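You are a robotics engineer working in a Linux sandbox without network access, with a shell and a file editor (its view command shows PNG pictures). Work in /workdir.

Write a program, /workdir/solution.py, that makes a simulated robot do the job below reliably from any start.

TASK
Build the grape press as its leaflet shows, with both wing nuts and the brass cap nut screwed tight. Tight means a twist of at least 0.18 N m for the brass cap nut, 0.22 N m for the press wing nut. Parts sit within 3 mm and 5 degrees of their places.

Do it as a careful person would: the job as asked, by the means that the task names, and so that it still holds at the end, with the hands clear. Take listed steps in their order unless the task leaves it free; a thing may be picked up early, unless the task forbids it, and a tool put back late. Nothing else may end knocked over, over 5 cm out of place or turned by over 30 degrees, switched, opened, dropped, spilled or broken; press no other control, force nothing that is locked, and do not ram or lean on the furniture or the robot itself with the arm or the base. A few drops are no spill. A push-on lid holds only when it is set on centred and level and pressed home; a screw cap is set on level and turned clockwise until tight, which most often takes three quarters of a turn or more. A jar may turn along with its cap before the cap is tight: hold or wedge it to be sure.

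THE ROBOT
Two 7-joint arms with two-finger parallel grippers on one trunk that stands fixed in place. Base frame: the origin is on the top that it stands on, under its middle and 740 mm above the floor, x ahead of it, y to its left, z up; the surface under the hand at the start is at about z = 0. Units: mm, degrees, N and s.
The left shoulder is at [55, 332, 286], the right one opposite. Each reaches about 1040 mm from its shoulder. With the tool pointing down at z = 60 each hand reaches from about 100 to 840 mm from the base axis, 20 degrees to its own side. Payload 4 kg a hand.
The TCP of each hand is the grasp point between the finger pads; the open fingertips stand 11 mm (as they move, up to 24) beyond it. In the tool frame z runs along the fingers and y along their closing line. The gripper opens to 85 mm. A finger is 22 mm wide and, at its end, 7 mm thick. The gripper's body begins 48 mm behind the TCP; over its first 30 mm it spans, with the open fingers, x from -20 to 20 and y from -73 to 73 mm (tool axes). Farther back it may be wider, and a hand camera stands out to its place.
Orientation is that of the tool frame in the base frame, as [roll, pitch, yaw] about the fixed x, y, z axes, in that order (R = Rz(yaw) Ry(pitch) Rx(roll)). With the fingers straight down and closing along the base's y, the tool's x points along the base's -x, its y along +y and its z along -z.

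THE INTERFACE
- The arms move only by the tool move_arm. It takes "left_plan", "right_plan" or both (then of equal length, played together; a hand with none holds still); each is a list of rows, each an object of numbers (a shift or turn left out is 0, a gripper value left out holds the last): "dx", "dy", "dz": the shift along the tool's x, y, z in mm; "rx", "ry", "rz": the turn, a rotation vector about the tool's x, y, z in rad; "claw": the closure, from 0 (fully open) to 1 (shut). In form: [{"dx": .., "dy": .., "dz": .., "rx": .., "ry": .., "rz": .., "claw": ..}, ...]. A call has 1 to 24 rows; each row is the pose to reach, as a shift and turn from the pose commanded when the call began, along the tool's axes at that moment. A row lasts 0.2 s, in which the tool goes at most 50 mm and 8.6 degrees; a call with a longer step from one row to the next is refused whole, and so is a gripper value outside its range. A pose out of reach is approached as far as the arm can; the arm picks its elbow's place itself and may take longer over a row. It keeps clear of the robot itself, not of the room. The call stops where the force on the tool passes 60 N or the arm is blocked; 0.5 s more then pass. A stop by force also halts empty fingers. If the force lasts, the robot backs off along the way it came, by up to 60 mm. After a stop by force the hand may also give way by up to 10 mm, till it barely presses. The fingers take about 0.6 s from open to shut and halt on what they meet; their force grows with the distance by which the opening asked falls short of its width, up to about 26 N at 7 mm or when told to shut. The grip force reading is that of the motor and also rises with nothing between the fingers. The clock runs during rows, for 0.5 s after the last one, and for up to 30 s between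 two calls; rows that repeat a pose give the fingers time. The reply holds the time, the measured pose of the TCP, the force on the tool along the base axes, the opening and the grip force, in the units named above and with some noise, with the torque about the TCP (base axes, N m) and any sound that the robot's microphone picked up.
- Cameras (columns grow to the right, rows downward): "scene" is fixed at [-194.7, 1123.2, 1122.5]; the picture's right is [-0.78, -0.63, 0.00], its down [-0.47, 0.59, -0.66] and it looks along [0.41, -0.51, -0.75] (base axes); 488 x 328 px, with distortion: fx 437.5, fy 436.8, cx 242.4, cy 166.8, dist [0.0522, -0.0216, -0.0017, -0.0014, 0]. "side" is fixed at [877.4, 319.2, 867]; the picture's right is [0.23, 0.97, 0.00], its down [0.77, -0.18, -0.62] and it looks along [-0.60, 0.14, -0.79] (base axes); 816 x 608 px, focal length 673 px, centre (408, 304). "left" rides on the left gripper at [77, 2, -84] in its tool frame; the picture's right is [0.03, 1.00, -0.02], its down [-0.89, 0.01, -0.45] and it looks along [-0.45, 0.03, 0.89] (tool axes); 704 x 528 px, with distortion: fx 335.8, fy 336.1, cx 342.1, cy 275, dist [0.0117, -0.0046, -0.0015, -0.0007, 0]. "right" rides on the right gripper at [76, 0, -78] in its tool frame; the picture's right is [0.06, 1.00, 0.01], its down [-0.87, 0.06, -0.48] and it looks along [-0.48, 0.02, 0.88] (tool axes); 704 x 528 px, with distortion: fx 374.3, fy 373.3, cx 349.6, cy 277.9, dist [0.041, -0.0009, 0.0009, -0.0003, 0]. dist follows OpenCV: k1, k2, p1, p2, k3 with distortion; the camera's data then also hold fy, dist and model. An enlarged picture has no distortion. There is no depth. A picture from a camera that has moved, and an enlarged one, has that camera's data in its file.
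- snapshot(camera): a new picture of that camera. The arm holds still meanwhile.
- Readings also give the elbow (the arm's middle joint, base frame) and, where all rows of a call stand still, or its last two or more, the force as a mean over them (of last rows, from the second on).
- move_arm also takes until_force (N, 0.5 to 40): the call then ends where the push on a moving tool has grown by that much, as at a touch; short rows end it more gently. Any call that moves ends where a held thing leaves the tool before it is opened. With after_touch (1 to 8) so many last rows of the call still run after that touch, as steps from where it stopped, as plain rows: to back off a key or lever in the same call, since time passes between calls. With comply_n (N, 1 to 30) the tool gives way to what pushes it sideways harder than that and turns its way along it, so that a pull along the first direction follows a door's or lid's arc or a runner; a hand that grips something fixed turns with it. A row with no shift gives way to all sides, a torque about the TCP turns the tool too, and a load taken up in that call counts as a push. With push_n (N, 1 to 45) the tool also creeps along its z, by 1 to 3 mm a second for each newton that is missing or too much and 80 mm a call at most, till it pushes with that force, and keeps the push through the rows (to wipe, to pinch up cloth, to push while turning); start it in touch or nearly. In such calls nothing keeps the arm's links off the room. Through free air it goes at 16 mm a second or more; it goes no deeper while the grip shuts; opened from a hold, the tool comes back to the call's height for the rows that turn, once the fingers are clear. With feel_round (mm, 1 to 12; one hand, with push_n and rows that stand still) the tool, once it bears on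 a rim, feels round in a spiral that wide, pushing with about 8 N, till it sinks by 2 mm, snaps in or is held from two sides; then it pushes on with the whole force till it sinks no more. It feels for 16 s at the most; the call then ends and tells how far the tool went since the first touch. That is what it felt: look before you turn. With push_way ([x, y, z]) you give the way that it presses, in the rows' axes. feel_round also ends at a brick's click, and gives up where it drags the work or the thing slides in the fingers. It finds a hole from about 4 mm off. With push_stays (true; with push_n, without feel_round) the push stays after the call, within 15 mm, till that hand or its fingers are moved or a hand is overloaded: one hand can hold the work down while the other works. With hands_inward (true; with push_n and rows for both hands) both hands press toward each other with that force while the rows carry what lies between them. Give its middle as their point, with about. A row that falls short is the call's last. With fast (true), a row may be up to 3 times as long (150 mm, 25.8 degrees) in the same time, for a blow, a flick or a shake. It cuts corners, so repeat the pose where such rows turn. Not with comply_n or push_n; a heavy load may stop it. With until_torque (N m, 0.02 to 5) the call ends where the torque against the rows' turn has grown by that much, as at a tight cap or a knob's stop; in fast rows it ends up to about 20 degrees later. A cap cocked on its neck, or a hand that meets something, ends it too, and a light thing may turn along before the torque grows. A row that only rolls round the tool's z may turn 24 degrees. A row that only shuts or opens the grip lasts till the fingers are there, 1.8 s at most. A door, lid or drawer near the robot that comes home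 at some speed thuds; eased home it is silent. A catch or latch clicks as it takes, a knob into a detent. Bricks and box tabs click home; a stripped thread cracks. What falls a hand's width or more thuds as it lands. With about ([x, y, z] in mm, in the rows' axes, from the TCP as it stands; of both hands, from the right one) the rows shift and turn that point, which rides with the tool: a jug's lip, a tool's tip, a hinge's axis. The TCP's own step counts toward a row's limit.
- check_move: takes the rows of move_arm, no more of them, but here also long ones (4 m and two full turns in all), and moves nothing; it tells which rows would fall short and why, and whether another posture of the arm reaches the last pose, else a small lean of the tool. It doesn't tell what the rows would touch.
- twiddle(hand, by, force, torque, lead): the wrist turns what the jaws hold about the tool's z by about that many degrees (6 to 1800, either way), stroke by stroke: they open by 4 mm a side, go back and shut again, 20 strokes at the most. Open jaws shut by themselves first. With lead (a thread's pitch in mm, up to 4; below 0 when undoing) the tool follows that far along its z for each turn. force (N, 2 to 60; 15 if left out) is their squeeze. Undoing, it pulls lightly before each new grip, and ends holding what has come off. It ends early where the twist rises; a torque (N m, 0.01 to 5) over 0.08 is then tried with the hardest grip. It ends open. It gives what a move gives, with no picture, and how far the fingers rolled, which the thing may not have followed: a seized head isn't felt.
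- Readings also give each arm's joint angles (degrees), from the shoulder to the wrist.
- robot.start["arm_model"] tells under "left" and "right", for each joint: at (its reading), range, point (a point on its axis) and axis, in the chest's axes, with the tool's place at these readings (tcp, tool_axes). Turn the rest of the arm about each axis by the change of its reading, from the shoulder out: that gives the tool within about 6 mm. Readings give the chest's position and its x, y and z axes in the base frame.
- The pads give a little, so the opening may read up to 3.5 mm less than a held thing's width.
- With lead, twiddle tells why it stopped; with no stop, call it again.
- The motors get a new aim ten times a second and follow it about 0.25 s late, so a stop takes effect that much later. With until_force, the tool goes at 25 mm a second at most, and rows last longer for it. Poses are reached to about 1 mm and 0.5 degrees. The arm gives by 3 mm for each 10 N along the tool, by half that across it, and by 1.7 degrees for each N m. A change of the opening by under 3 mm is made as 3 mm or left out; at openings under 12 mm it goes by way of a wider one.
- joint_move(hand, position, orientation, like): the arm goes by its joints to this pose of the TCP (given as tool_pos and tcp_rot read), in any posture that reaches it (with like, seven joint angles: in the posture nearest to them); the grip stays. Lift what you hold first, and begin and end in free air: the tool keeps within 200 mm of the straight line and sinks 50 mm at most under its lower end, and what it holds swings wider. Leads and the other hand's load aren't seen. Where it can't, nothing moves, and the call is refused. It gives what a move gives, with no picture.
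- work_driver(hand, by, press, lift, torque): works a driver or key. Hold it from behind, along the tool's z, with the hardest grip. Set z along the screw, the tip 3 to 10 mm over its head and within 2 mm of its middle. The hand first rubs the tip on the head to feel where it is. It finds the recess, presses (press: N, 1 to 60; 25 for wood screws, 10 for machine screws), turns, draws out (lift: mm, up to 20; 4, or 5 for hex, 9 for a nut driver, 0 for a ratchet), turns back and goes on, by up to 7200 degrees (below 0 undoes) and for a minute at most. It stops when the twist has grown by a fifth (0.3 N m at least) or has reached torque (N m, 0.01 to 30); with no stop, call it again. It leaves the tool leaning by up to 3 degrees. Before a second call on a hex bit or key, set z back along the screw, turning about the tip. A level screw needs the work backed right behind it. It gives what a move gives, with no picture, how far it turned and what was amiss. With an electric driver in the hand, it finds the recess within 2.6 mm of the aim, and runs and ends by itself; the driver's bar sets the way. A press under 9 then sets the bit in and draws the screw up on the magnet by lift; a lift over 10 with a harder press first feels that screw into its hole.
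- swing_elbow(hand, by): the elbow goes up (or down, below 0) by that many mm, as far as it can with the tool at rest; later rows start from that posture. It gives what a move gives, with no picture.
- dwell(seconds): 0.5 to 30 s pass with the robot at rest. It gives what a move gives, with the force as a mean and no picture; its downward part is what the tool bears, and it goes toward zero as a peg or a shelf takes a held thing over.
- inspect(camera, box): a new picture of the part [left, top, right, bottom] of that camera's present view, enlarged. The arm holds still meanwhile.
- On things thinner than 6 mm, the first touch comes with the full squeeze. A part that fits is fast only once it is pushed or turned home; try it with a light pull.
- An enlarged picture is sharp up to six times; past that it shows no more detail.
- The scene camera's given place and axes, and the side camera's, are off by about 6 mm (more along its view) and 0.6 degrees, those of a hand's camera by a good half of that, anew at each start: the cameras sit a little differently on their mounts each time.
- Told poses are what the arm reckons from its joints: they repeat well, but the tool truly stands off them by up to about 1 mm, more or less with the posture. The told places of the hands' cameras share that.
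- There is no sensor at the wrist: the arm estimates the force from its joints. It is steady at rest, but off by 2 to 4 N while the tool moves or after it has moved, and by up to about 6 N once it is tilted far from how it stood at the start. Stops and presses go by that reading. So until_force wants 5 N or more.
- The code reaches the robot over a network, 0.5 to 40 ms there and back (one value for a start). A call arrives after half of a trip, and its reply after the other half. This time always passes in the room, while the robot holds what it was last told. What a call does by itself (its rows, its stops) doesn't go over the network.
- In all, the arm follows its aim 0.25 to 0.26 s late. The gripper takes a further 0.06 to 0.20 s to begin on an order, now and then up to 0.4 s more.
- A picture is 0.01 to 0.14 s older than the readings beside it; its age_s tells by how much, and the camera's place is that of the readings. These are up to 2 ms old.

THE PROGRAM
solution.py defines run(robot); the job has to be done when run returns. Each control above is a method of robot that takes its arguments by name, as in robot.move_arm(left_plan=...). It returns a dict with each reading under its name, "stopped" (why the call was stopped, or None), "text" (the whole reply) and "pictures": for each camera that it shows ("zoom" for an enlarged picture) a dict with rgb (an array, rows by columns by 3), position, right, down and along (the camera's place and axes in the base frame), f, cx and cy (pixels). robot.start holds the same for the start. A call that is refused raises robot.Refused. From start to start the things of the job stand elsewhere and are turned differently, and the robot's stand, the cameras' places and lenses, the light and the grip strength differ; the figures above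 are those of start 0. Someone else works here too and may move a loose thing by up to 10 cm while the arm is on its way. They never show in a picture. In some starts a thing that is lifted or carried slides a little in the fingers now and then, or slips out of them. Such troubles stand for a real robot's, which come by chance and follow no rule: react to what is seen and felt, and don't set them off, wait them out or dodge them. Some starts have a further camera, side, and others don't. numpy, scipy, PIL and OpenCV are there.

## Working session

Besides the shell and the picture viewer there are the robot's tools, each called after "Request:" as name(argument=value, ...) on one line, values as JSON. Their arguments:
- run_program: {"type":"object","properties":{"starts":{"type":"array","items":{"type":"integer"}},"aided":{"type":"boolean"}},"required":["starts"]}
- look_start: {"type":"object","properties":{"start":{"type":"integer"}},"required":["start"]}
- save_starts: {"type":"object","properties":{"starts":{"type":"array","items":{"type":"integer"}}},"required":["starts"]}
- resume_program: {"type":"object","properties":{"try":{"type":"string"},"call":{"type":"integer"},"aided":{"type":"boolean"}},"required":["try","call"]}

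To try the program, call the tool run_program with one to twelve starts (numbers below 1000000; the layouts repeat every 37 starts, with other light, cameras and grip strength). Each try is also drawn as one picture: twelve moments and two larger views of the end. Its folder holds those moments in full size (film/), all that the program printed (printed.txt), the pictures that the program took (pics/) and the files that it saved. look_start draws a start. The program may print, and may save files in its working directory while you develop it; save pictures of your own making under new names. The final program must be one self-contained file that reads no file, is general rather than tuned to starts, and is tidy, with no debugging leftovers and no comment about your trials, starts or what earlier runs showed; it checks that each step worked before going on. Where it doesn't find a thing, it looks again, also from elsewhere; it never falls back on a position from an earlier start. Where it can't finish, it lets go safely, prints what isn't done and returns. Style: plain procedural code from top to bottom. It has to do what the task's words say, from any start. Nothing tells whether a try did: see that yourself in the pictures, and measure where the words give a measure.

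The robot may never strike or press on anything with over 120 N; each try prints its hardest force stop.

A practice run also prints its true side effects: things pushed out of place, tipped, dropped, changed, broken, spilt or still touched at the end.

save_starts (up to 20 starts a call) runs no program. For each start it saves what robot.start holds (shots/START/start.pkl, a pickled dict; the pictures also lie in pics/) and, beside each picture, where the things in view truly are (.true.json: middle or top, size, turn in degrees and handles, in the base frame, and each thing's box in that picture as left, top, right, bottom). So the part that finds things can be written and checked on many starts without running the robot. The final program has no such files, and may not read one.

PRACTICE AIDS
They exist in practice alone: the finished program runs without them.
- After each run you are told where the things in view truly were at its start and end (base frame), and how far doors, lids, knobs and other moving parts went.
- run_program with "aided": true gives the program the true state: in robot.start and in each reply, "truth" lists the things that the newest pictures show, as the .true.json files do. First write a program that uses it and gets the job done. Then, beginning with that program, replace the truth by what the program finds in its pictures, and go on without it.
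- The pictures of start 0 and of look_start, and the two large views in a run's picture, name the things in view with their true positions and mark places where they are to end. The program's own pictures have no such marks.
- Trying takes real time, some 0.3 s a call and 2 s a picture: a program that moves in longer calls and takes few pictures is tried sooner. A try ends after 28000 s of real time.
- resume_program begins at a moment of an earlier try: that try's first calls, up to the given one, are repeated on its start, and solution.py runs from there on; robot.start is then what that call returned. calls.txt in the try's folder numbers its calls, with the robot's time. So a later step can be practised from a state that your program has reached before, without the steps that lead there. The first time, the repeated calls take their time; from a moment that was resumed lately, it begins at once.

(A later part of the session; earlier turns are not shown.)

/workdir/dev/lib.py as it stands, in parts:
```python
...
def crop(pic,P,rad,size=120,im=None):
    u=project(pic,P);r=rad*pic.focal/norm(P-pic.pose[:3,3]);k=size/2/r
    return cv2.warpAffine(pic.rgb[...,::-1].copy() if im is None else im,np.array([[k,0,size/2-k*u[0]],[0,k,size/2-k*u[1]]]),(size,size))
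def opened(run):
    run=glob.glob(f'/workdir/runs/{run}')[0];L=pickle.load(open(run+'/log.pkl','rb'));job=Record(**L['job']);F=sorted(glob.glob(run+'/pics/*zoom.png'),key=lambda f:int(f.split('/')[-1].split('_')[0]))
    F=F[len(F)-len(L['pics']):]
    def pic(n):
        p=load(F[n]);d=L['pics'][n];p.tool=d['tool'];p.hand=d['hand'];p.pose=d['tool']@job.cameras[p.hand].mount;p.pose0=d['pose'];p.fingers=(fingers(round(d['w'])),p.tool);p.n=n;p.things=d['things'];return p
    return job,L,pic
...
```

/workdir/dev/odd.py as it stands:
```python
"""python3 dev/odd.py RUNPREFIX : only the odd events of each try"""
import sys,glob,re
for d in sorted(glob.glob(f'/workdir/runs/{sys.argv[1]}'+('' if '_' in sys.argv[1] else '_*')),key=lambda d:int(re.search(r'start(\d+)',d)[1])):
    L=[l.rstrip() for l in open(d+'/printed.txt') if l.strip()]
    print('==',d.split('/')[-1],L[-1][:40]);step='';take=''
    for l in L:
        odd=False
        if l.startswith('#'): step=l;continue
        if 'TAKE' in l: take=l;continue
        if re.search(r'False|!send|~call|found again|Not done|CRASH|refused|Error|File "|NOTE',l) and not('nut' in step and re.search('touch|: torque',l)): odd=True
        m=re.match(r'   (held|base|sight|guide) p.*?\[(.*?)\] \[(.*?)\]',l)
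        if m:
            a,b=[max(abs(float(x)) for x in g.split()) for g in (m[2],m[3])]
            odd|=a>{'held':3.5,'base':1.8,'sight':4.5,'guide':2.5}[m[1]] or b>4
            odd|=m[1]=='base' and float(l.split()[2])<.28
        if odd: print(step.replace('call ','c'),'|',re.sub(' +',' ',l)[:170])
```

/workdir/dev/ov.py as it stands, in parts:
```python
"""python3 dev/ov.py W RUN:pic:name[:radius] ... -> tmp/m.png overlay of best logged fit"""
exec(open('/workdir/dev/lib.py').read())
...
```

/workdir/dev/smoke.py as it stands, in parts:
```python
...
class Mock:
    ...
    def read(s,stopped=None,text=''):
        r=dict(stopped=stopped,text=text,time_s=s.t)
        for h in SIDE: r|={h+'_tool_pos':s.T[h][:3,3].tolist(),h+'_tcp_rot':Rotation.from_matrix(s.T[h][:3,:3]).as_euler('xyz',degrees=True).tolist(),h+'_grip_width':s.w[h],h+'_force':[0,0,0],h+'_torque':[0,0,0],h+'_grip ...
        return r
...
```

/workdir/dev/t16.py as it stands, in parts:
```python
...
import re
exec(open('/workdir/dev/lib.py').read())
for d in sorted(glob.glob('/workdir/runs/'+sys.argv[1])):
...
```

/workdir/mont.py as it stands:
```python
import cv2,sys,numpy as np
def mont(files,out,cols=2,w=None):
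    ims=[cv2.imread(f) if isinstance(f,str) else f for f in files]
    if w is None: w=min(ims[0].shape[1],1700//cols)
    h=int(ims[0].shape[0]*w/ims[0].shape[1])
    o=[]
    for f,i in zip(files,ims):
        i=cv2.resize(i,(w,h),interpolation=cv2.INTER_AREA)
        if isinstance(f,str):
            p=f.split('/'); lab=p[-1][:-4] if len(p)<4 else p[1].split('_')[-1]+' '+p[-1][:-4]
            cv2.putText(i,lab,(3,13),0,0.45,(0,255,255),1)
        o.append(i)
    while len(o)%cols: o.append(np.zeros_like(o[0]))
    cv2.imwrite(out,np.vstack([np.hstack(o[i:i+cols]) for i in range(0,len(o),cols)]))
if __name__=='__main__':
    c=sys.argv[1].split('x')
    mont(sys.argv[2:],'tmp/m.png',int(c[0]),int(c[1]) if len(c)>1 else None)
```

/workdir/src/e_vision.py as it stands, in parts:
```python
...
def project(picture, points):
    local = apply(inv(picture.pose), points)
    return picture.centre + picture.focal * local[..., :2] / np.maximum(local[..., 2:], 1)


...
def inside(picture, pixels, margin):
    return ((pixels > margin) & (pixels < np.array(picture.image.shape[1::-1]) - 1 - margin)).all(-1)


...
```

Request:
run_program(starts=[37,40,42,46,52,59,63,70])

```text
start 37: the program ran to its end; ended at 1725 s after 703 calls; force stops 0; side effects: none; picture: runs/048_start37/film.png
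truly, at the start (base frame, mm): grape press base middle [265.0, 442.0, 90.0], turned -70.0 degrees; strainer disc middle [235.0, 197.0, 11.0], turned -69.0 degrees; oak stave middle [512.0, 784.0, 55.0], turned -38.0 degrees; oak stave middle [489.0, 754.0, 55.0], turned -38.0 degrees; oak stave middle [465.0, 723.0, 55.0], turned 143.0 degrees; oak stave middle [441.0, 692.0, 55.0], turned -38.0 degrees; oak stave middle [417.0, 662.0, 55.0], turned 140.0 degrees; oak stave middle [464.0, 822.0, 55.0], turned -38.0 degrees; oak stave middle [440.0, 791.0, 55.0], turned -38.0 degrees; oak stave middle [416.0, 761.0, 55.0], turned -41.0 degrees; oak stave middle [393.0, 730.0, 55.0], turned -38.0 degrees; oak stave middle [369.0, 699.0, 55.0], turned -38.0 degrees; basket hoop middle [396.0, 248.0, 15.0], turned 88.0 degrees; press crossbar middle [225.0, 633.0, 46.0], turned 21.0 degrees; spindle handle middle [406.0, 498.0, 6.0], turned 167.0 degrees; thick washer middle [151.0, 398.0, 3.0], turned -87.0 degrees
truly, at the end (base frame, mm): grape press base middle [265.0, 442.0, 90.0], turned -70.0 degrees; strainer disc middle [275.0, 446.0, 39.0], turned -8.0 degrees; oak stave middle [289.0, 498.0, 74.0], turned -16.0 degrees; oak stave middle [319.0, 416.0, 74.0], turned 56.0 degrees; oak stave middle [260.0, 394.0, 74.0], turned -16.0 degrees; oak stave middle [328.0, 448.0, 74.0], turned 92.0 degrees; oak stave middle [220.0, 444.0, 74.0], turned -88.0 degrees; oak stave middle [229.0, 475.0, 74.0], turned 56.0 degrees; oak stave middle [433.0, 846.0, 13.0], turned -95.0 degrees; oak stave middle [232.0, 413.0, 74.0], turned -52.0 degrees; oak stave middle [256.0, 496.0, 74.0], turned -160.0 degrees; oak stave middle [293.0, 395.0, 74.0], turned 20.0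 degrees; basket hoop middle [274.0, 447.0, 123.0], turned 110.0 degrees; press crossbar middle [274.0, 446.0, 153.0], turned -70.0 degrees; spindle handle middle [406.0, 498.0, 6.0], turned 167.0 degrees; thick washer middle [205.0, 397.0, 3.0], turned -86.0 degrees

start 40: the program ran to its end; ended at 2276 s after 1030 calls; force stops 0; side effects: none; picture: runs/048_start40/film.png
truly, at the start (base frame, mm): grape press base middle [296.0, -35.0, 90.0], turned -96.0 degrees; strainer disc middle [530.0, -290.0, 10.0], turned -76.0 degrees; oak stave middle [447.0, 252.0, 55.0], turned -52.0 degrees; oak stave middle [479.0, 275.0, 55.0], turned -57.0 degrees; oak stave middle [511.0, 298.0, 55.0], turned 126.0 degrees; oak stave middle [558.0, 329.0, 55.0], turned 126.0 degrees; oak stave middle [575.0, 344.0, 55.0], turned 126.0 degrees; oak stave middle [483.0, 201.0, 55.0], turned 126.0 degrees; oak stave middle [515.0, 225.0, 55.0], turned 126.0 degrees; oak stave middle [547.0, 248.0, 55.0], turned 126.0 degrees; oak stave middle [579.0, 271.0, 55.0], turned 126.0 degrees; oak stave middle [611.0, 294.0, 55.0], turned 126.0 degrees; basket hoop middle [61.0, -156.0, 14.0], turned 180.0 degrees; press crossbar middle [241.0, 192.0, 46.0], turned -149.0 degrees; spindle handle middle [411.0, -166.0, 6.0], turned -142.0 degrees; thick washer middle [256.0, -437.0, 3.0], turned -169.0 degrees
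truly, at the end (base frame, mm): grape press base middle [296.0, -35.0, 90.0], turned -96.0 degrees; strainer disc middle [304.0, -36.0, 38.0], turned -61.0 degrees; oak stave middle [333.0, -83.0, 74.0], turned -149.0 degrees; oak stave middle [359.0, -25.0, 74.0], turned -78.0 degrees; oak stave middle [255.0, -14.0, 74.0], turned 67.0 degrees; oak stave middle [341.0, 5.0, 74.0], turned 138.0 degrees; oak stave middle [311.0, 18.0, 74.0], turned -5.0 degrees; oak stave middle [278.0, 11.0, 74.0], turned 31.0 degrees; oak stave middle [252.0, -48.0, 74.0], turned 103.0 degrees; oak stave middle [270.0, -77.0, 74.0], turned 138.0 degrees; oak stave middle [300.0, -90.0, 74.0], turned 175.0 degrees; oak stave middle [356.0, -58.0, 74.0], turned 67.0 degrees; basket hoop middle [305.0, -37.0, 124.0], turned 84.0 degrees; press crossbar middle [305.0, -35.0, 154.0], turned -95.0 degrees; spindle handle middle [369.0, -105.0, 6.0], turned -128.0 degrees; thick washer middle [296.0, -131.0, 168.0], turned -34.0 degrees

start 42: the program ran to its end; ended at 2115 s after 990 calls; force stops 0; side effects: none; picture: runs/048_start42/film.png
truly, at the start (base frame, mm): grape press base middle [447.0, -102.0, 94.0], turned -125.0 degrees; strainer disc middle [656.0, -200.0, 9.0], turned -160.0 degrees; oak stave middle [332.0, 158.0, 57.0], turned -78.0 degrees; oak stave middle [291.0, 150.0, 57.0], turned 105.0 degrees; oak stave middle [250.0, 142.0, 57.0], turned -77.0 degrees; oak stave middle [210.0, 133.0, 57.0], turned -78.0 degrees; oak stave middle [169.0, 125.0, 57.0], turned -78.0 degrees; oak stave middle [318.0, 222.0, 57.0], turned -78.0 degrees; oak stave middle [278.0, 214.0, 57.0], turned -78.0 degrees; oak stave middle [237.0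, 205.0, 57.0], turned -78.0 degrees; oak stave middle [196.0, 197.0, 57.0], turned -78.0 degrees; oak stave middle [156.0, 189.0, 57.0], turned -78.0 degrees; basket hoop middle [663.0, 102.0, 14.0], turned 3.0 degrees; press crossbar middle [196.0, -136.0, 47.0], turned -72.0 degrees; spindle handle middle [446.0, 142.0, 4.0], turned -150.0 degrees; thick washer middle [635.0, -16.0, 1.0], turned -108.0 degrees
truly, at the end (base frame, mm): grape press base middle [447.0, -102.0, 94.0], turned -125.0 degrees; strainer disc middle [456.0, -108.0, 39.0], turned -175.0 degrees; oak stave middle [422.0, -155.0, 76.0], turned -35.0 degrees; oak stave middle [489.0, -154.0, 76.0], turned -143.0 degrees; oak stave middle [509.0, -89.0, 76.0], turned -71.0 degrees; oak stave middle [510.0, -125.0, 76.0], turned 73.0 degrees; oak stave middle [454.0, -51.0, 76.0], turned -179.0 degrees; oak stave middle [421.0, -62.0, 76.0], turned -142.0 degrees; oak stave middle [401.0, -93.0, 77.0], turned -107.0 degrees; oak stave middle [488.0, -61.0, 76.0], turned 145.0 degrees; oak stave middle [401.0, -126.0, 76.0], turned -71.0 degrees; oak stave middle [456.0, -165.0, 76.0], turned 1.0 degrees; basket hoop middle [456.0, -108.0, 129.0], turned 56.0 degrees; press crossbar middle [454.0, -108.0, 161.0], turned 55.0 degrees; spindle handle middle [454.0, -108.0, 196.0], turned -125.0 degrees; thick washer middle [397.0, -190.0, 175.0], turned 97.0 degrees

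start 46: the program ran to its end; ended at 2545 s after 1124 calls; force stops 0; side effects: none; picture: runs/048_start46/film.png
truly, at the start (base frame, mm): grape press base middle [162.0, 560.0, 94.0], turned -90.0 degrees; strainer disc middle [-18.0, 439.0, 10.0], turned 155.0 degrees; oak stave middle [-10.0, 800.0, 57.0], turned -84.0 degrees; oak stave middle [31.0, 802.0, 57.0], turned 93.0 degrees; oak stave middle [90.0, 805.0, 57.0], turned 92.0 degrees; oak stave middle [114.0, 806.0, 57.0], turned 93.0 degrees; oak stave middle [155.0, 808.0, 57.0], turned 93.0 degrees; oak stave middle [-7.0, 735.0, 57.0], turned -85.0 degrees; oak stave middle [34.0, 737.0, 57.0], turned 93.0 degrees; oak stave middle [75.0, 739.0, 57.0], turned 93.0 degrees; oak stave middle [117.0, 741.0, 57.0], turned 93.0 degrees; oak stave middle [158.0, 743.0, 57.0], turned 93.0 degrees; basket hoop middle [373.0, 376.0, 14.0], turned -66.0 degrees; press crossbar middle [293.0, 793.0, 48.0], turned -66.0 degrees; spindle handle middle [348.0, 627.0, 5.0], turned -178.0 degrees; thick washer middle [160.0, 340.0, 2.0], turned -106.0 degrees
truly, at the end (base frame, mm): grape press base middle [162.0, 561.0, 94.0], turned -90.0 degrees; strainer disc middle [173.0, 560.0, 40.0], turned 15.0 degrees; oak stave middle [173.0, 503.0, 77.0], turned 180.0 degrees; oak stave middle [119.0, 578.0, 77.0], turned 72.0 degrees; oak stave middle [201.0, 821.0, 3.0], turned 18.0 degrees; oak stave middle [173.0, 617.0, 77.0], turned 180.0 degrees; oak stave middle [227.0, 578.0, 77.0], turned 108.0 degrees; oak stave middle [139.0, 514.0, 77.0], turned -36.0 degrees; oak stave middle [119.0, 543.0, 77.0], turned 108.0 degrees; oak stave middle [227.0, 543.0, 77.0], turned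 72.0 degrees; oak stave middle [206.0, 515.0, 77.0], turned 36.0 degrees; oak stave middle [139.0, 606.0, 77.0], turned 36.0 degrees; basket hoop middle [172.0, 560.0, 129.0], turned -90.0 degrees; press crossbar middle [172.0, 560.0, 161.0], turned 90.0 degrees; spindle handle middle [172.0, 560.0, 196.0], turned -90.0 degrees; thick washer middle [173.0, 661.0, 175.0], turned -122.0 degrees

start 52: the program ran to its end; ended at 2631 s after 1084 calls; force stops 0; side effects: none; picture: runs/048_start52/film.png
truly, at the start (base frame, mm): grape press base middle [336.0, 370.0, 90.0], turned -11.0 degrees; strainer disc middle [162.0, 186.0, 5.0], turned 85.0 degrees; oak stave middle [328.0, 583.0, 53.0], turned 76.0 degrees; oak stave middle [387.0, 570.0, 53.0], turned 75.0 degrees; oak stave middle [426.0, 562.0, 53.0], turned 77.0 degrees; oak stave middle [448.0, 553.0, 53.0], turned 76.0 degrees; oak stave middle [489.0, 542.0, 53.0], turned 76.0 degrees; oak stave middle [312.0, 520.0, 53.0], turned 76.0 degrees; oak stave middle [335.0, 515.0, 53.0], turned 78.0 degrees; oak stave middle [392.0, 500.0, 53.0], turned 76.0 degrees; oak stave middle [432.0, 489.0, 53.0], turned 76.0 degrees; oak stave middle [473.0, 479.0, 53.0], turned 76.0 degrees; basket hoop middle [415.0, 100.0, 10.0], turned 83.0 degrees; press crossbar middle [608.0, 508.0, 43.0], turned -111.0 degrees; spindle handle middle [508.0, 208.0, 0.0], turned 160.0 degrees; thick washer middle [145.0, 27.0, -3.0], turned -56.0 degrees
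truly, at the end (base frame, mm): grape press base middle [336.0, 370.0, 90.0], turned -11.0 degrees; strainer disc middle [337.0, 380.0, 35.0], turned 164.0 degrees; oak stave middle [335.0, 634.0, 25.0], turned -104.0 degrees; oak stave middle [390.0, 403.0, 72.0], turned -65.0 degrees; oak stave middle [394.0, 368.0, 72.0], turned -101.0 degrees; oak stave middle [366.0, 430.0, 72.0], turned 151.0 degrees; oak stave middle [310.0, 331.0, 72.0], turned -28.0 degrees; oak stave middle [344.0, 323.0, 72.0], turned 7.0 degrees; oak stave middle [282.0, 391.0, 72.0], turned 79.0 degrees; oak stave middle [377.0, 337.0, 72.0], turned 42.0 degrees; oak stave middle [331.0, 436.0, 72.0], turned 7.0 degrees; oak stave middle [286.0, 356.0, 72.0], turned -65.0 degrees; basket hoop middle [338.0, 381.0, 125.0], turned 170.0 degrees; press crossbar middle [337.0, 380.0, 157.0], turned 168.0 degrees; spindle handle middle [337.0, 380.0, 192.0], turned 169.0 degrees; thick washer middle [240.0, 400.0, 171.0], turned -92.0 degrees

start 59: the program ran to its end; ended at 1747 s after 772 calls; force stops 0; side effects: none; picture: runs/048_start59/film.png
truly, at the start (base frame, mm): grape press base middle [284.0, -11.0, 91.0], turned -91.0 degrees; strainer disc middle [295.0, -253.0, 10.0], turned 141.0 degrees; oak stave middle [522.0, 334.0, 55.0], turned 35.0 degrees; oak stave middle [545.0, 302.0, 55.0], turned -146.0 degrees; oak stave middle [568.0, 269.0, 55.0], turned 35.0 degrees; oak stave middle [590.0, 237.0, 55.0], turned 35.0 degrees; oak stave middle [613.0, 204.0, 55.0], turned 35.0 degrees; oak stave middle [471.0, 299.0, 55.0], turned 35.0 degrees; oak stave middle [494.0, 266.0, 55.0], turned -148.0 degrees; oak stave middle [516.0, 234.0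, 55.0], turned 35.0 degrees; oak stave middle [539.0, 201.0, 55.0], turned 32.0 degrees; oak stave middle [561.0, 169.0, 55.0], turned 35.0 degrees; basket hoop middle [453.0, -216.0, 14.0], turned 180.0 degrees; press crossbar middle [314.0, 228.0, 46.0], turned -31.0 degrees; spindle handle middle [462.0, 36.0, 5.0], turned 96.0 degrees; thick washer middle [153.0, -181.0, 2.0], turned -89.0 degrees
truly, at the end (base frame, mm): grape press base middle [284.0, -11.0, 91.0], turned -91.0 degrees; strainer disc middle [295.0, -11.0, 38.0], turned -20.0 degrees; oak stave middle [326.0, -56.0, 74.0], turned 35.0 degrees; oak stave middle [346.0, -30.0, 74.0], turned -109.0 degrees; oak stave middle [242.0, 7.0, 74.0], turned -110.0 degrees; oak stave middle [346.0, 4.0, 74.0], turned -73.0 degrees; oak stave middle [327.0, 32.0, 74.0], turned -37.0 degrees; oak stave middle [295.0, 43.0, 74.0], turned 179.0 degrees; oak stave middle [260.0, -55.0, 74.0], turned 144.0 degrees; oak stave middle [292.0, -66.0, 74.0], turned 179.0 degrees; oak stave middle [263.0, 34.0, 74.0], turned -145.0 degrees; oak stave middle [241.0, -27.0, 74.0], turned -73.0 degrees; basket hoop middle [294.0, -12.0, 124.0], turned 89.0 degrees; press crossbar middle [294.0, -11.0, 155.0], turned 89.0 degrees; spindle handle middle [462.0, 36.0, 5.0], turned 96.0 degrees; thick washer middle [297.0, 85.0, 168.0], turned -151.0 degrees

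start 63: the program ran to its end; ended at 3729 s after 1636 calls; force stops 5, the hardest at 96 N; side effects: none; picture: runs/048_start63/film.png
truly, at the start (base frame, mm): grape press base middle [184.0, 550.0, 88.0], turned -4.0 degrees; strainer disc middle [-15.0, 514.0, 7.0], turned 114.0 degrees; oak stave middle [-12.0, 756.0, 53.0], turned 122.0 degrees; oak stave middle [22.0, 778.0, 53.0], turned 122.0 degrees; oak stave middle [55.0, 799.0, 53.0], turned 122.0 degrees; oak stave middle [89.0, 820.0, 53.0], turned 122.0 degrees; oak stave middle [123.0, 841.0, 53.0], turned 122.0 degrees; oak stave middle [22.0, 704.0, 53.0], turned 122.0 degrees; oak stave middle [55.0, 725.0, 53.0], turned 122.0 degrees; oak stave middle [89.0, 746.0, 53.0], turned 122.0 degrees; oak stave middle [122.0, 767.0, 53.0], turned 122.0 degrees; oak stave middle [156.0, 789.0, 53.0], turned 125.0 degrees; basket hoop middle [418.0, 380.0, 12.0], turned 3.0 degrees; press crossbar middle [439.0, 867.0, 44.0], turned 149.0 degrees; spindle handle middle [416.0, 514.0, 3.0], turned 65.0 degrees; thick washer middle [270.0, 384.0, 0.0], turned -27.0 degrees
truly, at the end (base frame, mm): grape press base middle [184.0, 550.0, 88.0], turned -4.0 degrees; strainer disc middle [185.0, 561.0, 36.0], turned 81.0 degrees; oak stave middle [191.0, 316.0, 1.0], turned -21.0 degrees; oak stave middle [227.0, 525.0, 72.0], turned 50.0 degrees; oak stave middle [143.0, 595.0, 72.0], turned 50.0 degrees; oak stave middle [172.0, 613.0, 72.0], turned 14.0 degrees; oak stave middle [231.0, 590.0, 72.0], turned -58.0 degrees; oak stave middle [240.0, 556.0, 72.0], turned -93.0 degrees; oak stave middle [165.0, 509.0, 72.0], turned -22.0 degrees; oak stave middle [139.0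, 531.0, 72.0], turned -58.0 degrees; oak stave middle [204.0, 544.0, 42.0], turned -9.0 degrees; oak stave middle [130.0, 564.0, 72.0], turned 86.0 degrees; basket hoop middle [185.0, 559.0, 122.0], turned -3.0 degrees; press crossbar middle [184.0, 560.0, 152.0], turned 177.0 degrees; spindle handle middle [184.0, 560.0, 186.0], turned -4.0 degrees; thick washer middle [89.0, 566.0, 166.0], turned 0.0 degrees

start 70: the program ran to its end; ended at 2102 s after 920 calls; force stops 0; side effects: none; picture: runs/048_start70/film.png
truly, at the start (base frame, mm): grape press base middle [197.0, -22.0, 84.0], turned -56.0 degrees; strainer disc middle [72.0, -196.0, 2.0], turned 72.0 degrees; oak stave middle [504.0, 273.0, 48.0], turned -49.0 degrees; oak stave middle [474.0, 247.0, 48.0], turned -49.0 degrees; oak stave middle [444.0, 221.0, 48.0], turned -46.0 degrees; oak stave middle [413.0, 195.0, 48.0], turned -49.0 degrees; oak stave middle [383.0, 168.0, 48.0], turned 130.0 degrees; oak stave middle [463.0, 321.0, 48.0], turned -49.0 degrees; oak stave middle [433.0, 295.0, 48.0], turned -49.0 degrees; oak stave middle [402.0, 269.0, 48.0], turned -49.0 degrees; oak stave middle [372.0, 243.0, 48.0], turned -49.0 degrees; oak stave middle [341.0, 216.0, 48.0], turned -49.0 degrees; basket hoop middle [452.0, -213.0, 6.0], turned -43.0 degrees; press crossbar middle [179.0, 167.0, 39.0], turned 30.0 degrees; spindle handle middle [329.0, 69.0, -3.0], turned 103.0 degrees; thick washer middle [294.0, -325.0, -6.0], turned 59.0 degrees
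truly, at the end (base frame, mm): grape press base middle [197.0, -22.0, 84.0], turned -56.0 degrees; strainer disc middle [205.0, -16.0, 31.0], turned 6.0 degrees; oak stave middle [152.0, -32.0, 67.0], turned 106.0 degrees; oak stave middle [203.0, -72.0, 67.0], turned -2.0 degrees; oak stave middle [258.0, -1.0, 67.0], turned -74.0 degrees; oak stave middle [153.0, 3.0, 67.0], turned -110.0 degrees; oak stave middle [239.0, 27.0, 67.0], turned 142.0 degrees; oak stave middle [174.0, 30.0, 67.0], turned -146.0 degrees; oak stave middle [236.0, -62.0, 67.0], turned -146.0 degrees; oak stave middle [257.0, -35.0, 67.0], turned -110.0 degrees; oak stave middle [171.0, -60.0, 67.0], turned -38.0 degrees; oak stave middle [207.0, 40.0, 67.0], turned 178.0 degrees; basket hoop middle [205.0, -16.0, 118.0], turned -56.0 degrees; press crossbar middle [206.0, -16.0, 149.0], turned -56.0 degrees; spindle handle middle [206.0, -16.0, 183.0], turned -56.0 degrees; thick washer middle [260.0, -97.0, 163.0], turned -7.0 degrees
```

```bash
cd /workdir; cat > dev/o.sh <<'E'
#!/bin/sh
cd /workdir; for r in "$@"; do python3 dev/odd.py $r | grep -v -e '~call' -e 'found again' -e 'refused joint' -e 'took.*False w [4-8][0-9]' -e 'hoop |  pressed' | sed 's/^#\([0-9]*\) c[0-9]* /\1 /;s/NOTE //;s/ w[0-9]* p/ p/;s/!send c[0-9]* t[0-9.]* //;s/\/1.0//g' | tr -s ' ' | cut -c1-${W:-150}; done
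E
chmod +x dev/o.sh; dev/o.sh 048_start37 048_start40 048_start42 048_start46
```

```text
== 048_start37 [t1725 p204] END
6 stave | left 14 INJECTED drop (353.3 629.7 359.0 y98.7 l0.1)
6 stave | [t391 p69] search [464. 821.] p66 0.10/0.9 [456 830 47] L0
6 stave | [t471 p76] search [353. 629.] p69 0.67 [346 615 5] L90 p73 0.59 [346 614 3] L90
6 stave | [t562 p81] search [304. 595.] p78 0.01 [340 621 5] L90
6 stave | [t633 p88] search [475. 346.] p81 0.71 [475 347 5] L90 p85 0.65 [474 347 5] L90
9 stave | left 21 INJECTED drop (435.9 729.2 359.7 y-19.4 l0.2)
9 stave | [t836 p114] search [441. 790.] p111 0.08/0.8 [434 794 47] L0
9 stave | [t913 p121] search [436. 729.] p114 0.39 [432 847 13] L90 p118 0.55 [432 847 15] L90
10 stave | GAVE UP the stave is out of reach
13 washer | left 5 INJECTED drop (409.4 390.5 360.5 y150.1 l0.3)
13 washer | [t1129 p145] search [475. 419.] p142 0.01 [473 418 4] L0
13 washer | [t1205 p152] search [410. 391.] p145 0.77 [492 384 4] L162 p149 0.66 [492 384 4] L0
14 washer | took t1262.1 False w 14.1 0.0 [0.8, 0.6, -0.3]
14 washer | sight p160 False 0.01 sh 1.00 [-12.4 5. -0. ] [0. 0. 0.]
14 washer | [t1286 p164] search [150. 399.] p161 0.01 [149 399 4] L0
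14 washer | [t1363 p171] search [150. 399.] p164 0.45/0.6 [204 398 4] L0 p168 0.47/0.6 [203 398 2] L2
14 washer | [t1424 p178] search [-30. 399.] p171 0.37/0.6 [189 418 21] L107 p175 0.39/0.8 [189 419 12] L90
14 washer | [t1490 p185] search [150. 219.] p178 0.31/0.5 [258 -5 12] L90 p182 0.37 [260 -4 12] L90
14 washer | [t1513 p189] search [150. 579.] p185 0.23/0.5 [186 413 10] L112
14 washer | [t1617 p196] search [330. 399.] p189 0.47/0.7 [525 558 10] L83 p193 0.40 [526 555 11] L90
14 washer | [t1648 p200] search [-30. 219.] p196 0.24/0.5 [ 1 431 105] L80
14 washer | [t1697 p204] search [-30. 579.] p200 0.23/0.5 [-142 415 9] L117
14 washer | GAVE UP dev: too many searches
14 washer | Not done, as dev: too many searches. Still to be fitted: handle, wing nut, wing nut, washer, cap nut
== 048_start40 [t2276 p257] END
3 stave | left 13 INJECTED drop (457.1 118.0 359.2 y-49.1 l0.3)
3 stave | [t327 p55] search [610. 293.] p52 0.23/0.8 [601 310 48] L20
3 stave | [t402 p62] search [457. 118.] p55 0.73 [529 71 3] L90 p59 0.69 [529 71 4] L90
9 stave | left 9 INJECTED drop (425.1 140.5 360.0 y-66.6 l0.1)
9 stave | [t868 p106] search [478. 273.] p103 0.18/0.9 [473 281 54] L4
9 stave | [t940 p113] search [425. 141.] p106 0.59 [368 168 3] L90 p110 0.65 [369 167 3] L90
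12 crossbar | base p137 0.45 sh 0.07 [-1.9 -2.4 -0. ] [ 0. -0. -0.]
12 crossbar | right 14 until_force row 6: touch (307.9 -36.9 202.7 y84.1 l0.1)
12 crossbar | base p140 0.47 sh 0.09 [ 1.9 2.3 -0. ] [-0. -0. -0.]
13 washer | took t1183.4 False w 13.8 0.1 [-0.3, -1.5, -0.3]
13 washer | sight p146 False 0.03 sh 1.00 [-4.2 -2.1 -0. ] [-0. -0. 0.]
13 washer | [t1224 p150] search [ 268. -225.] p147 0.01 [ 265 -224 3] L0
13 washer | [t1295 p157] search [ 268. -225.] p150 0.71 [ 200 -264 3] L171 p154 0.77 [ 200 -264 3] L0
15 wing nut | left 9 INJECTED drop (328.5 60.7 359.6 y48.2 l0.2)
15 wing nut | sight p174 False 0.17 sh 0.92 [-1.5 -0.7 -0. ] [-1.2 -3.8 0.1]
15 wing nut | [t1463 p178] search [431. 88.] p175 0.03 [430 88 8] L0
15 wing nut | [t1550 p185] search [315. 59.] p178 0.46/0.5 [475 131 9] L89 p182 0.57 [475 132 6] L90
15 wing nut | took t1574.2 False w 13.9 0.1 [-0.6, -0.3, 0.2]
15 wing nut | sight p187 False 0.07 sh 1.00 [-0.7 0.3 0.9] [ 0.2 -1.4 -1.4]
15 wing nut | [t1615 p191] search [467. 127.] p188 0.04 [476 133 8] L124
15 wing nut | [t1686 p198] search [475. 131.] p191 0.50 [459 135 9] L0 p195 0.72 [460 135 8] L0
17 handle | right 8 INJECTED drop (346.6 -86.1 359.1 y66.0 l0.3)
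17 handle | [t2214 p250] search [ 411. -166.] p247 0.01 [ 410 -165 6] L0
17 handle | [t2266 p257] search [347. -86.] p250 0.49/0.9 [ 368 -106 4] L0 p254 0.53/0.9 [ 368 -106 5] L0
17 handle | GAVE UP the handle is out of reach
17 handle | Not done, as the handle is out of reach. Still to be fitted: handle, cap nut
== 048_start42 [t2115 p242] END
4 stave | right 24 INJECTED drop (307.9 160.1 360.7 y70.4 l0.5)
4 stave | [t342 p59] search [278. 213.] p56 0.12/0.9 [280 199 48] L19
4 stave | [t407 p66] search [308. 161.] p59 0.52 [370 157 24] L65 p63 0.74 [370 157 18] L67
4 stave | [t479 p71] search [411. 174.] p68 0.01/0.9 [376 146 2] L90
4 stave | [t570 p78] search [305. 17.] p71 0.66 [304 12 3] L90 p75 0.64 [303 13 2] L90
5 stave | right 15 INJECTED drop (428.8 -121.7 360.4 y13.6 l0.0)
5 stave | [t729 p92] search [156. 187.] p89 0.13/0.8 [159 174 52] L20
5 stave | [t808 p99] search [ 429. -122.] p92 0.60/0.7 [ 585 -222 3] L91 p96 0.61 [ 586 -222 0] L90
15 wing nut | right 24 INJECTED drop (564.3 -63.9 360.4 y35.1 l0.1)
15 wing nut | [t1268 p168] search [ 692. -112.] p165 0.01 [ 693 -114 6] L0
15 wing nut | [t1363 p175] search [565. -64.] p168 0.47 [548 95 6] L0 p172 0.63 [546 94 10] L0
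18 cap nut | left 4 INJECTED drop (510.8 -65.8 361.0 y12.4 l0.4)
18 cap nut | [t1818 p225] search [618. -61.] p222 0.01 [618 -62 3] L0
18 cap nut | [t1882 p232] search [511. -66.] p225 0.59 [558 -10 2] L0 p229 0.82 [557 -10 1] L0
== 048_start46 [t2545 p274] END
4 stave | left 24 INJECTED drop (69.1 686.7 360.2 y47.5 l0.2)
4 stave | [t357 p63] search [ 34. 740.] p60 0.14/0.9 [ 34 756 58] L25
4 stave | [t430 p70] search [ 70. 688.] p63 0.62 [ 41 628 4] L90 p67 0.55 [ 41 627 4] L90
4 stave | [t520 p75] search [ 23. 582.] p72 0.01 [ 30 630 4] L90
4 stave | [t593 p82] search [372. 536.] p75 0.72 [372 537 5] L90 p79 0.51 [372 537 4] L90
4 stave | held p89 0.63 sh 0.90 [ 3.6 -0.5 -0.2] [ 0.1 -2.1 0. ] w -0.2
9 stave | left 7 INJECTED drop (162.8 716.2 359.4 y98.0 l0.3)
9 stave | [t838 p120] search [ 90. 807.] p117 0.07/0.8 [ 86 814 50] L0
9 stave | [t919 p127] search [163. 716.] p120 0.56 [201 822 7] L90 p124 0.52 [200 822 4] L90
9 stave | sight p127 True 0.66 sh 0.90 [ 0.5 1.5 -0.4] [ 4.2 -0.7 -1. ]
10 stave | GAVE UP the stave is out of reach
14 washer | base p157 0.55 sh 0.10 [-2.5 0.9 -0.1] [0. 0. 0.1]
15 wing nut | left 24 INJECTED drop (332.8 514.6 360.8 y18.4 l0.2)
15 wing nut | [t1299 p169] search [372. 334.] p166 0.02 [369 333 9] L0
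15 wing nut | [t1380 p176] search [334. 515.] p169 0.44 [327 536 9] L124 p173 0.54 [328 536 7] L124
15 wing nut | [t1445 p181] search [331. 528.] p178 0.02 [328 532 10] L124
15 wing nut | [t1518 p188] search [372. 535.] p181 0.46 [373 534 9] L124 p185 0.53 [373 534 8] L124
15 wing nut | [t1587 p193] search [371. 541.] p190 0.01 [372 534 10] L124
15 wing nut | [t1652 p200] search [297. 485.] p193 0.49 [302 476 10] L0 p197 0.73 [303 476 10] L0
15 wing nut | base p205 0.67 sh 0.81 [ 2. -0.9 0.1] [-0. 0. 0.]
17 handle | left 14 INJECTED drop (291.3 614.5 359.6 y27.0 l0.2)
17 handle | [t2146 p251] search [348. 627.] p248 0.02 [349 626 7] L0
17 handle | [t2204 p258] search [291. 614.] p251 0.48 [320 629 5] L0 p255 0.45 [320 629 4] L0
```

```bash
cd /workdir && dev/o.sh 048_start52 048_start59 048_start63 048_start70 | grep -v 'search \[[^]]*\] p[0-9]* 0\.[01][0-9]*[^p]*$' | head -100; grep -h 'TAKE stave' runs/048_*/printed.txt | grep -c 'w 2'
```

```text
== 048_start52 [t2631 p307] END
5 stave | left 6 INJECTED drop (362.5 472.2 359.4 y65.2 l0.5)
5 stave | [t478 p79] search [363. 472.] p69 0.33/0.5 [309 521 54] L6 p73 0.14 [493 295 8] L90 p76 0.39/0.6 [303 522 43] L0
5 stave | [t591 p92] search [543. 472.] p79 0.35/0.7 [651 311 65] L26 p83 0.02/0.9 [644 297 8] L90 p86 0.10 [704 301 -1] L90 p89 0.31 [679 308 36] L15
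5 stave | [t692 p102] search [183. 472.] p92 0.36/0.8 [ 66 371 -2] L90 p96 0.26 [ 65 371 -2] L90 p99 0.21 [102 331 -2] L90
5 stave | [t841 p118] search [363. 292.] p102 0.28/0.9 [479 279 59] L101 p106 0.05 [483 281 7] L90 p109 0.03/0.8 [485 258 -1] L90 p112 0.19 [490 279 7
5 stave | [t917 p128] search [363. 652.] p118 0.26/0.5 [296 812 66] L88 p122 0.08 [292 811 57] L93 p125 0.05 [324 817 -2] L90
5 stave | [t1043 p144] search [543. 292.] p128 0.39/0.5 [687 349 67] L32 p132 0.04 [684 352 -1] L90 p135 0.16 [705 331 69] L163 p138 0.19 [678 198 -2]
5 stave | [t1161 p160] search [543. 652.] p144 0.32/0.6 [613 784 4] L90 p148 0.11 [611 788 -3] L90 p151 0.03 [583 799 -2] L90 p154 0.16 [476 815 -2] L
5 stave | GAVE UP dev: too many searches
6 stave | sight p160 True 0.65 sh 0.90 [-1.3 -1.1 -0.2] [-5.5 1. 0. ]
8 stave | left 7 INJECTED drop (350.2 479.4 358.5 y63.2 l0.4)
8 stave | [t1336 p184] search [350. 480.] p177 0.39 [364 497 32] L92 p181 0.59 [364 496 34] L94
8 stave | [t1487 p196] search [564. 280.] p189 0.70 [563 280 0] L90 p193 0.57 [562 280 0] L90
11 hoop | pressed p223 0.66 [-0.3 -1.1 0.4] [-0.5 0.1 0.1] w 5.1
13 washer | left 13 INJECTED drop (371.2 233.5 359.2 y7.7 l0.2)
13 washer | [t1849 p243] search [375. 234.] p236 0.68 [357 181 -2] L0 p240 0.77 [357 181 -3] L0
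16 wing nut | left 22 INJECTED drop (440.2 287.0 359.5 y100.9 l0.2)
16 wing nut | [t2270 p291] search [440. 287.] p284 0.37 [476 267 4] L124 p288 0.48 [476 267 5] L124
16 wing nut | GAVE UP the wing nut is out of reach
== 048_start59 [t1747 p201] END
2 stave | left 10 INJECTED drop (473.5 174.5 360.3 y117.6 l0.4)
2 stave | [t387 p56] search [474. 174.] p49 0.64 [455 161 3] L90 p53 0.76 [455 161 4] L90
2 stave | [t543 p68] search [419. -85.] p61 0.68 [418 -84 3] L90 p65 0.65 [419 -84 4] L90
4 stave | left 12 row 8: the held thing left the tool (347.8 32.3 360.7 y-100.9 l0.3)
4 stave | [t774 p95] search [348. 32.] p88 0.61 [387 120 2] L90 p92 0.56 [387 120 2] L90
4 stave | sight p95 False 0.32 sh 1.00 [0.3 1.2 0.6] [-0. 0.2 0. ]
4 stave | [t813 p99] search [388. 167.] p96 0.63/0.9 [388 120 4] L90
6 stave | held p117 0.66 sh 0.92 [ 0.1 0.1 -9. ] [ 0.2 -0.8 -0. ] w -0.3
8 stave | left 17 INJECTED drop (370.8 52.2 360.7 y-56.5 l0.2)
8 stave | [t1128 p137] search [370. 53.] p130 0.60 [448 115 4] L91 p134 0.67 [449 115 3] L90
8 stave | [t1310 p149] search [ 69. -136.] p142 0.53 [ 68 -135 2] L90 p146 0.58 [ 69 -136 3] L90
10 stave | held p168 0.60 sh 0.85 [-0.3 0.1 -5.1] [ 0.1 -0.5 -0. ] w -0.3
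13 washer | left 9 INJECTED drop (292.0 40.7 359.0 y-63.8 l0.3)
13 washer | [t1688 p195] search [292. 41.] p188 0.47/0.7 [260 -26 115] L3 p192 0.67/0.8 [261 -26 115] L3
14 washer | GAVE UP the washer is out of reach
14 washer | Not done, as the washer is out of reach. Still to be fitted: handle, wing nut, wing nut, washer, cap nut
== 048_start63 [t3729 p441] END
5 stave | left 12 INJECTED drop (198.4 542.4 361.3 y2.8 l0.2)
5 stave | [t367 p64] search [122. 766.] p61 0.23/0.9 [117 776 58] L20
5 stave | [t445 p71] search [199. 543.] p64 0.62 [210 544 50] L90 p68 0.43 [209 542 37] L94
5 stave | held p75 0.53 sh 1.00 [ 4.1 -0.3 -6. ] [ 0. -1.1 0.3] w 0.2
5 stave | left 10 until_force row 3: touch (200.3 506.3 147.9 y13.9 l1.2)
5 stave | left 9 until_force row 3: touch (201.3 505.0 147.9 y14.4 l1.5)
5 stave | held p81 0.28 sh 0.95 [-9.9 0. -4. ] [ 0. 7.8 -0. ] w 0.2
5 stave | left 9 until_force row 3: touch (204.0 508.7 150.6 y14.5 l5.8)
5 stave | held p84 0.58 sh 0.94 [12.3 -0.1 2.6] [-0.1 -9. 0.2] w 0.2
5 stave | left 9 until_force row 3: touch (198.0 506.0 150.0 y14.4 l2.7)
5 stave | left 9 until_force row 3: touch (201.8 507.0 149.9 y14.3 l3.1)
5 stave | left 10 until_force row 3: touch (197.0 507.1 143.9 y-166.1 l1.1)
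5 stave | left 10 until_force row 3: touch (197.2 507.7 142.8 y-166.2 l1.6)
5 stave | left 10 until_force row 3: touch (196.3 504.8 142.0 y-166.2 l1.5)
5 stave | left 10 until_force row 3: touch (199.7 507.2 141.4 y-165.7 l1.9)
5 stave | left 10 until_force row 3: touch (195.9 506.1 140.6 y-166.2 l2.5)
5 stave | held p111 0.60 sh 1.00 [-2.1 0.1 -3.6] [0. 1.5 0.2] w 0.2
5 stave | left 10 until_force row 3: touch (196.3 507.1 147.1 y-165.6 l1.3)
5 stave | sight p115 False 0.28 sh 0.65 [-3.3 1.9 0. ] [-0.2 -0.7 1.5]
5 stave | [t717 p119] search [ 54. 799.] p116 0.33/0.9 [ 62 789 51] L24
5 stave | [t794 p126] search [198. 506.] p119 0.37 [197 508 101] L0 p123 0.60 [197 508 100] L180
5 stave | held p130 0.30 sh 1.00 [-2.5 -0.2 -5. ] [-0. 3. -0.3] w 0.2
5 stave | left 8 row 7: the force on the tool passed its limit at 81 N (the readings (195.2 511.3 192.7 y-165.3 l3.4)
5 stave | held p139 0.28 sh 0.84 [ 3.6 -0.3 -8.7] [0.1 1.4 0.2] w 0.2
5 stave | left 7 row 7: the force on the tool passed its limit at 96 N (the readings (205.3 510.5 192.7 y14.6 l1.5)
5 stave | left 8 row 7: the force on the tool passed its limit at 80 N (the readings (198.1 511.8 192.7 y-166.3 l1.8)
5 stave | left 8 row 7: the force on the tool passed its limit at 84 N (the readings (200.4 512.3 192.6 y15.2 l1.2)
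5 stave | sight p161 True 0.70 sh 0.93 [ 0.1 -1. -0.1] [-4.6 0.4 -0.2]
5 stave | GAVE UP dev: too many takes
6 stave | left 10 until_force row 4: touch (229.5 526.8 142.1 y50.1 l1.6)
6 stave | held p169 0.48 sh 1.00 [6. 0.1 1.3] [ 0.1 -4.6 0.1] w 0.2
6 stave | left 10 until_force row 4: touch (227.5 523.0 141.5 y50.2 l3.0)
6 stave | held p172 0.56 sh 1.00 [ 4.2 -0.1 1.4] [-0.1 -3.6 0.1] w 0.2
6 stave | left 10 until_force row 3: touch (224.2 524.9 140.7 y50.2 l6.8)
7 stave | sight p177 False 0.16 sh 0.85 [-2.7 2.5 0. ] [ 0.4 -0.7 0.1]
7 stave | [t1274 p188] search [197. 508.] p181 0.60/0.9 [203 543 40] L102 p185 0.56 [204 542 44] L78
7 stave | left 11 INJECTED drop (27.5 727.9 360.7 y108.6 l0.2)
7 stave | [t1398 p200] search [ 27. 729.] p193 0.61 [ -5 828 2] L90 p197 0.73 [ -5 829 3] L90
7 stave | sight p202 False 0.04 sh 1.00 [0.5 1. 0.2] [ 4.8 -0.1 -4.6]
7 stave | [t1509 p213] search [359. 559.] p206 0.75 [325 505 2] L90 p210 0.60 [325 505 1] L90
7 stave | right 24 row 8: the held thing left the tool (278.2 244.0 360.0 y37.3 l0.2)
7 stave | [t1692 p234] search [272. 239.] p218 0.36/0.9 [307 117 1] L90 p222 0.36 [305 115 0] L90 p225 0.33 [349 112 3] L90 p228 0.35 [268 119 1] L90 
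7 stave | [t1776 p241] search [272. 419.] p234 0.44/0.6 [ 80 502 9] L90 p238 0.52 [ 80 502 8] L90
10 stave | GAVE UP the stave is out of reach
11 hoop | sight p262 True 0.70 sh 1.00 [-0.8 0.4 -0.8] [ 0. 0. -70.7]
11 hoop | sight p269 True 0.63 sh 0.99 [-0.3 -0.1 -0.4] [ 0.2 0.2 108.3]
11 hoop | sight p271 True 0.65 sh 1.00 [ 0.1 0.2 -0.3] [ 0.1 0.1 71.7]
13 washer | left 24 INJECTED drop (383.5 391.1 360.5 y27.1 l0.1)
13 washer | [t2273 p294] search [386. 393.] p287 0.50/0.8 [375 557 8] L90 p291 0.68 [376 557 8] L90
13 washer | [t2416 p306] search [159. 708.] p299 0.56 [159 708 9] L90 p303 0.53 [160 707 9] L90
13 washer | left 10 until_force row 10: touch (431.5 368.2 22.5 y107.9 l26.5)
13 washer | [t2533 p318] search [434. 359.] p311 0.78 [434 361 1] L0 p315 0.75 [434 361 2] L0
13 washer | guide p319 0.02 sh 1.00 [-3.3 0.9 0. ] [-0. -0. 0.]
13 washer | took t2544.0 False w 14.1 0.1 [0.3, 0.6, -0.6]
13 washer | sight p320 False 0.02 sh 1.00 [ 1.1 -4.4 0. ] [-0. -0. -0.]
13 washer | [t2630 p331] search [434. 361.] p324 0.67 [368 436 1] L0 p328 0.73 [367 436 2] L4
15 wing nut | left 24 INJECTED drop (355.1 464.1 359.6 y116.5 l0.4)
15 wing nut | [t2814 p355] search [355. 463.] p348 0.56 [364 451 6] L0 p352 0.71 [364 451 6] L0
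15 wing nut | sight p355 True 0.68 sh 1.00 [-1.9 -2.8 -1.2] [ 0. 0. -13.2]
15 wing nut | right 8 row 8: the held thing left the tool (408.6 358.5 110.6 y45.1 l20.2)
15 wing nut | sight p358 True 0.41 sh 1.00 [-0.5 7.4 -0.3] [0. 0. 7.1]
15 wing nut | sight p359 True 0.73 sh 1.00 [-1. 0.5 -0.6] [ 0. -0. 11.5]
41
```

```bash
cd /workdir && cp -r src tmp/src_048
cat > tmp/a.py <<'E'
exec(open('dev/lib.py').read())
ims=[]
for r,n,P,rad in [('37',114,(432,847,13),90),('37',165,(204,398,4),70),('40',250,(368,-106,4),90),('46',120,(201,822,5),100),('52',284,(476,267,4),70),('59',192,(260,-26,115),55),('63',64,(210,544,45),90),('63',238,(80,502,8),70),('52',118,(335,634,25),90),('52',76,(303,522,43),70)]:
    job,L,pic=opened('048_start'+r);P=np.array(P,float)
    p=max([pic(n+i) for i in range(3)],key=lambda p:inside(p,project(p,P),60)+.01*(p.n==n));p.rgb=np.uint8(np.clip((p.rgb/255)**.7*270,0,255));im=crop(p,P,rad,264);cv2.putText(im,f'{r}:{p.n}',(3,14),0,.5,(0,255,255),1);ims.append(im)
cv2.imwrite('tmp/m.png',np.vstack([np.hstack(ims[:5]),np.hstack(ims[5:])]))
E
python3 tmp/a.py
```

```text
(no output)
```

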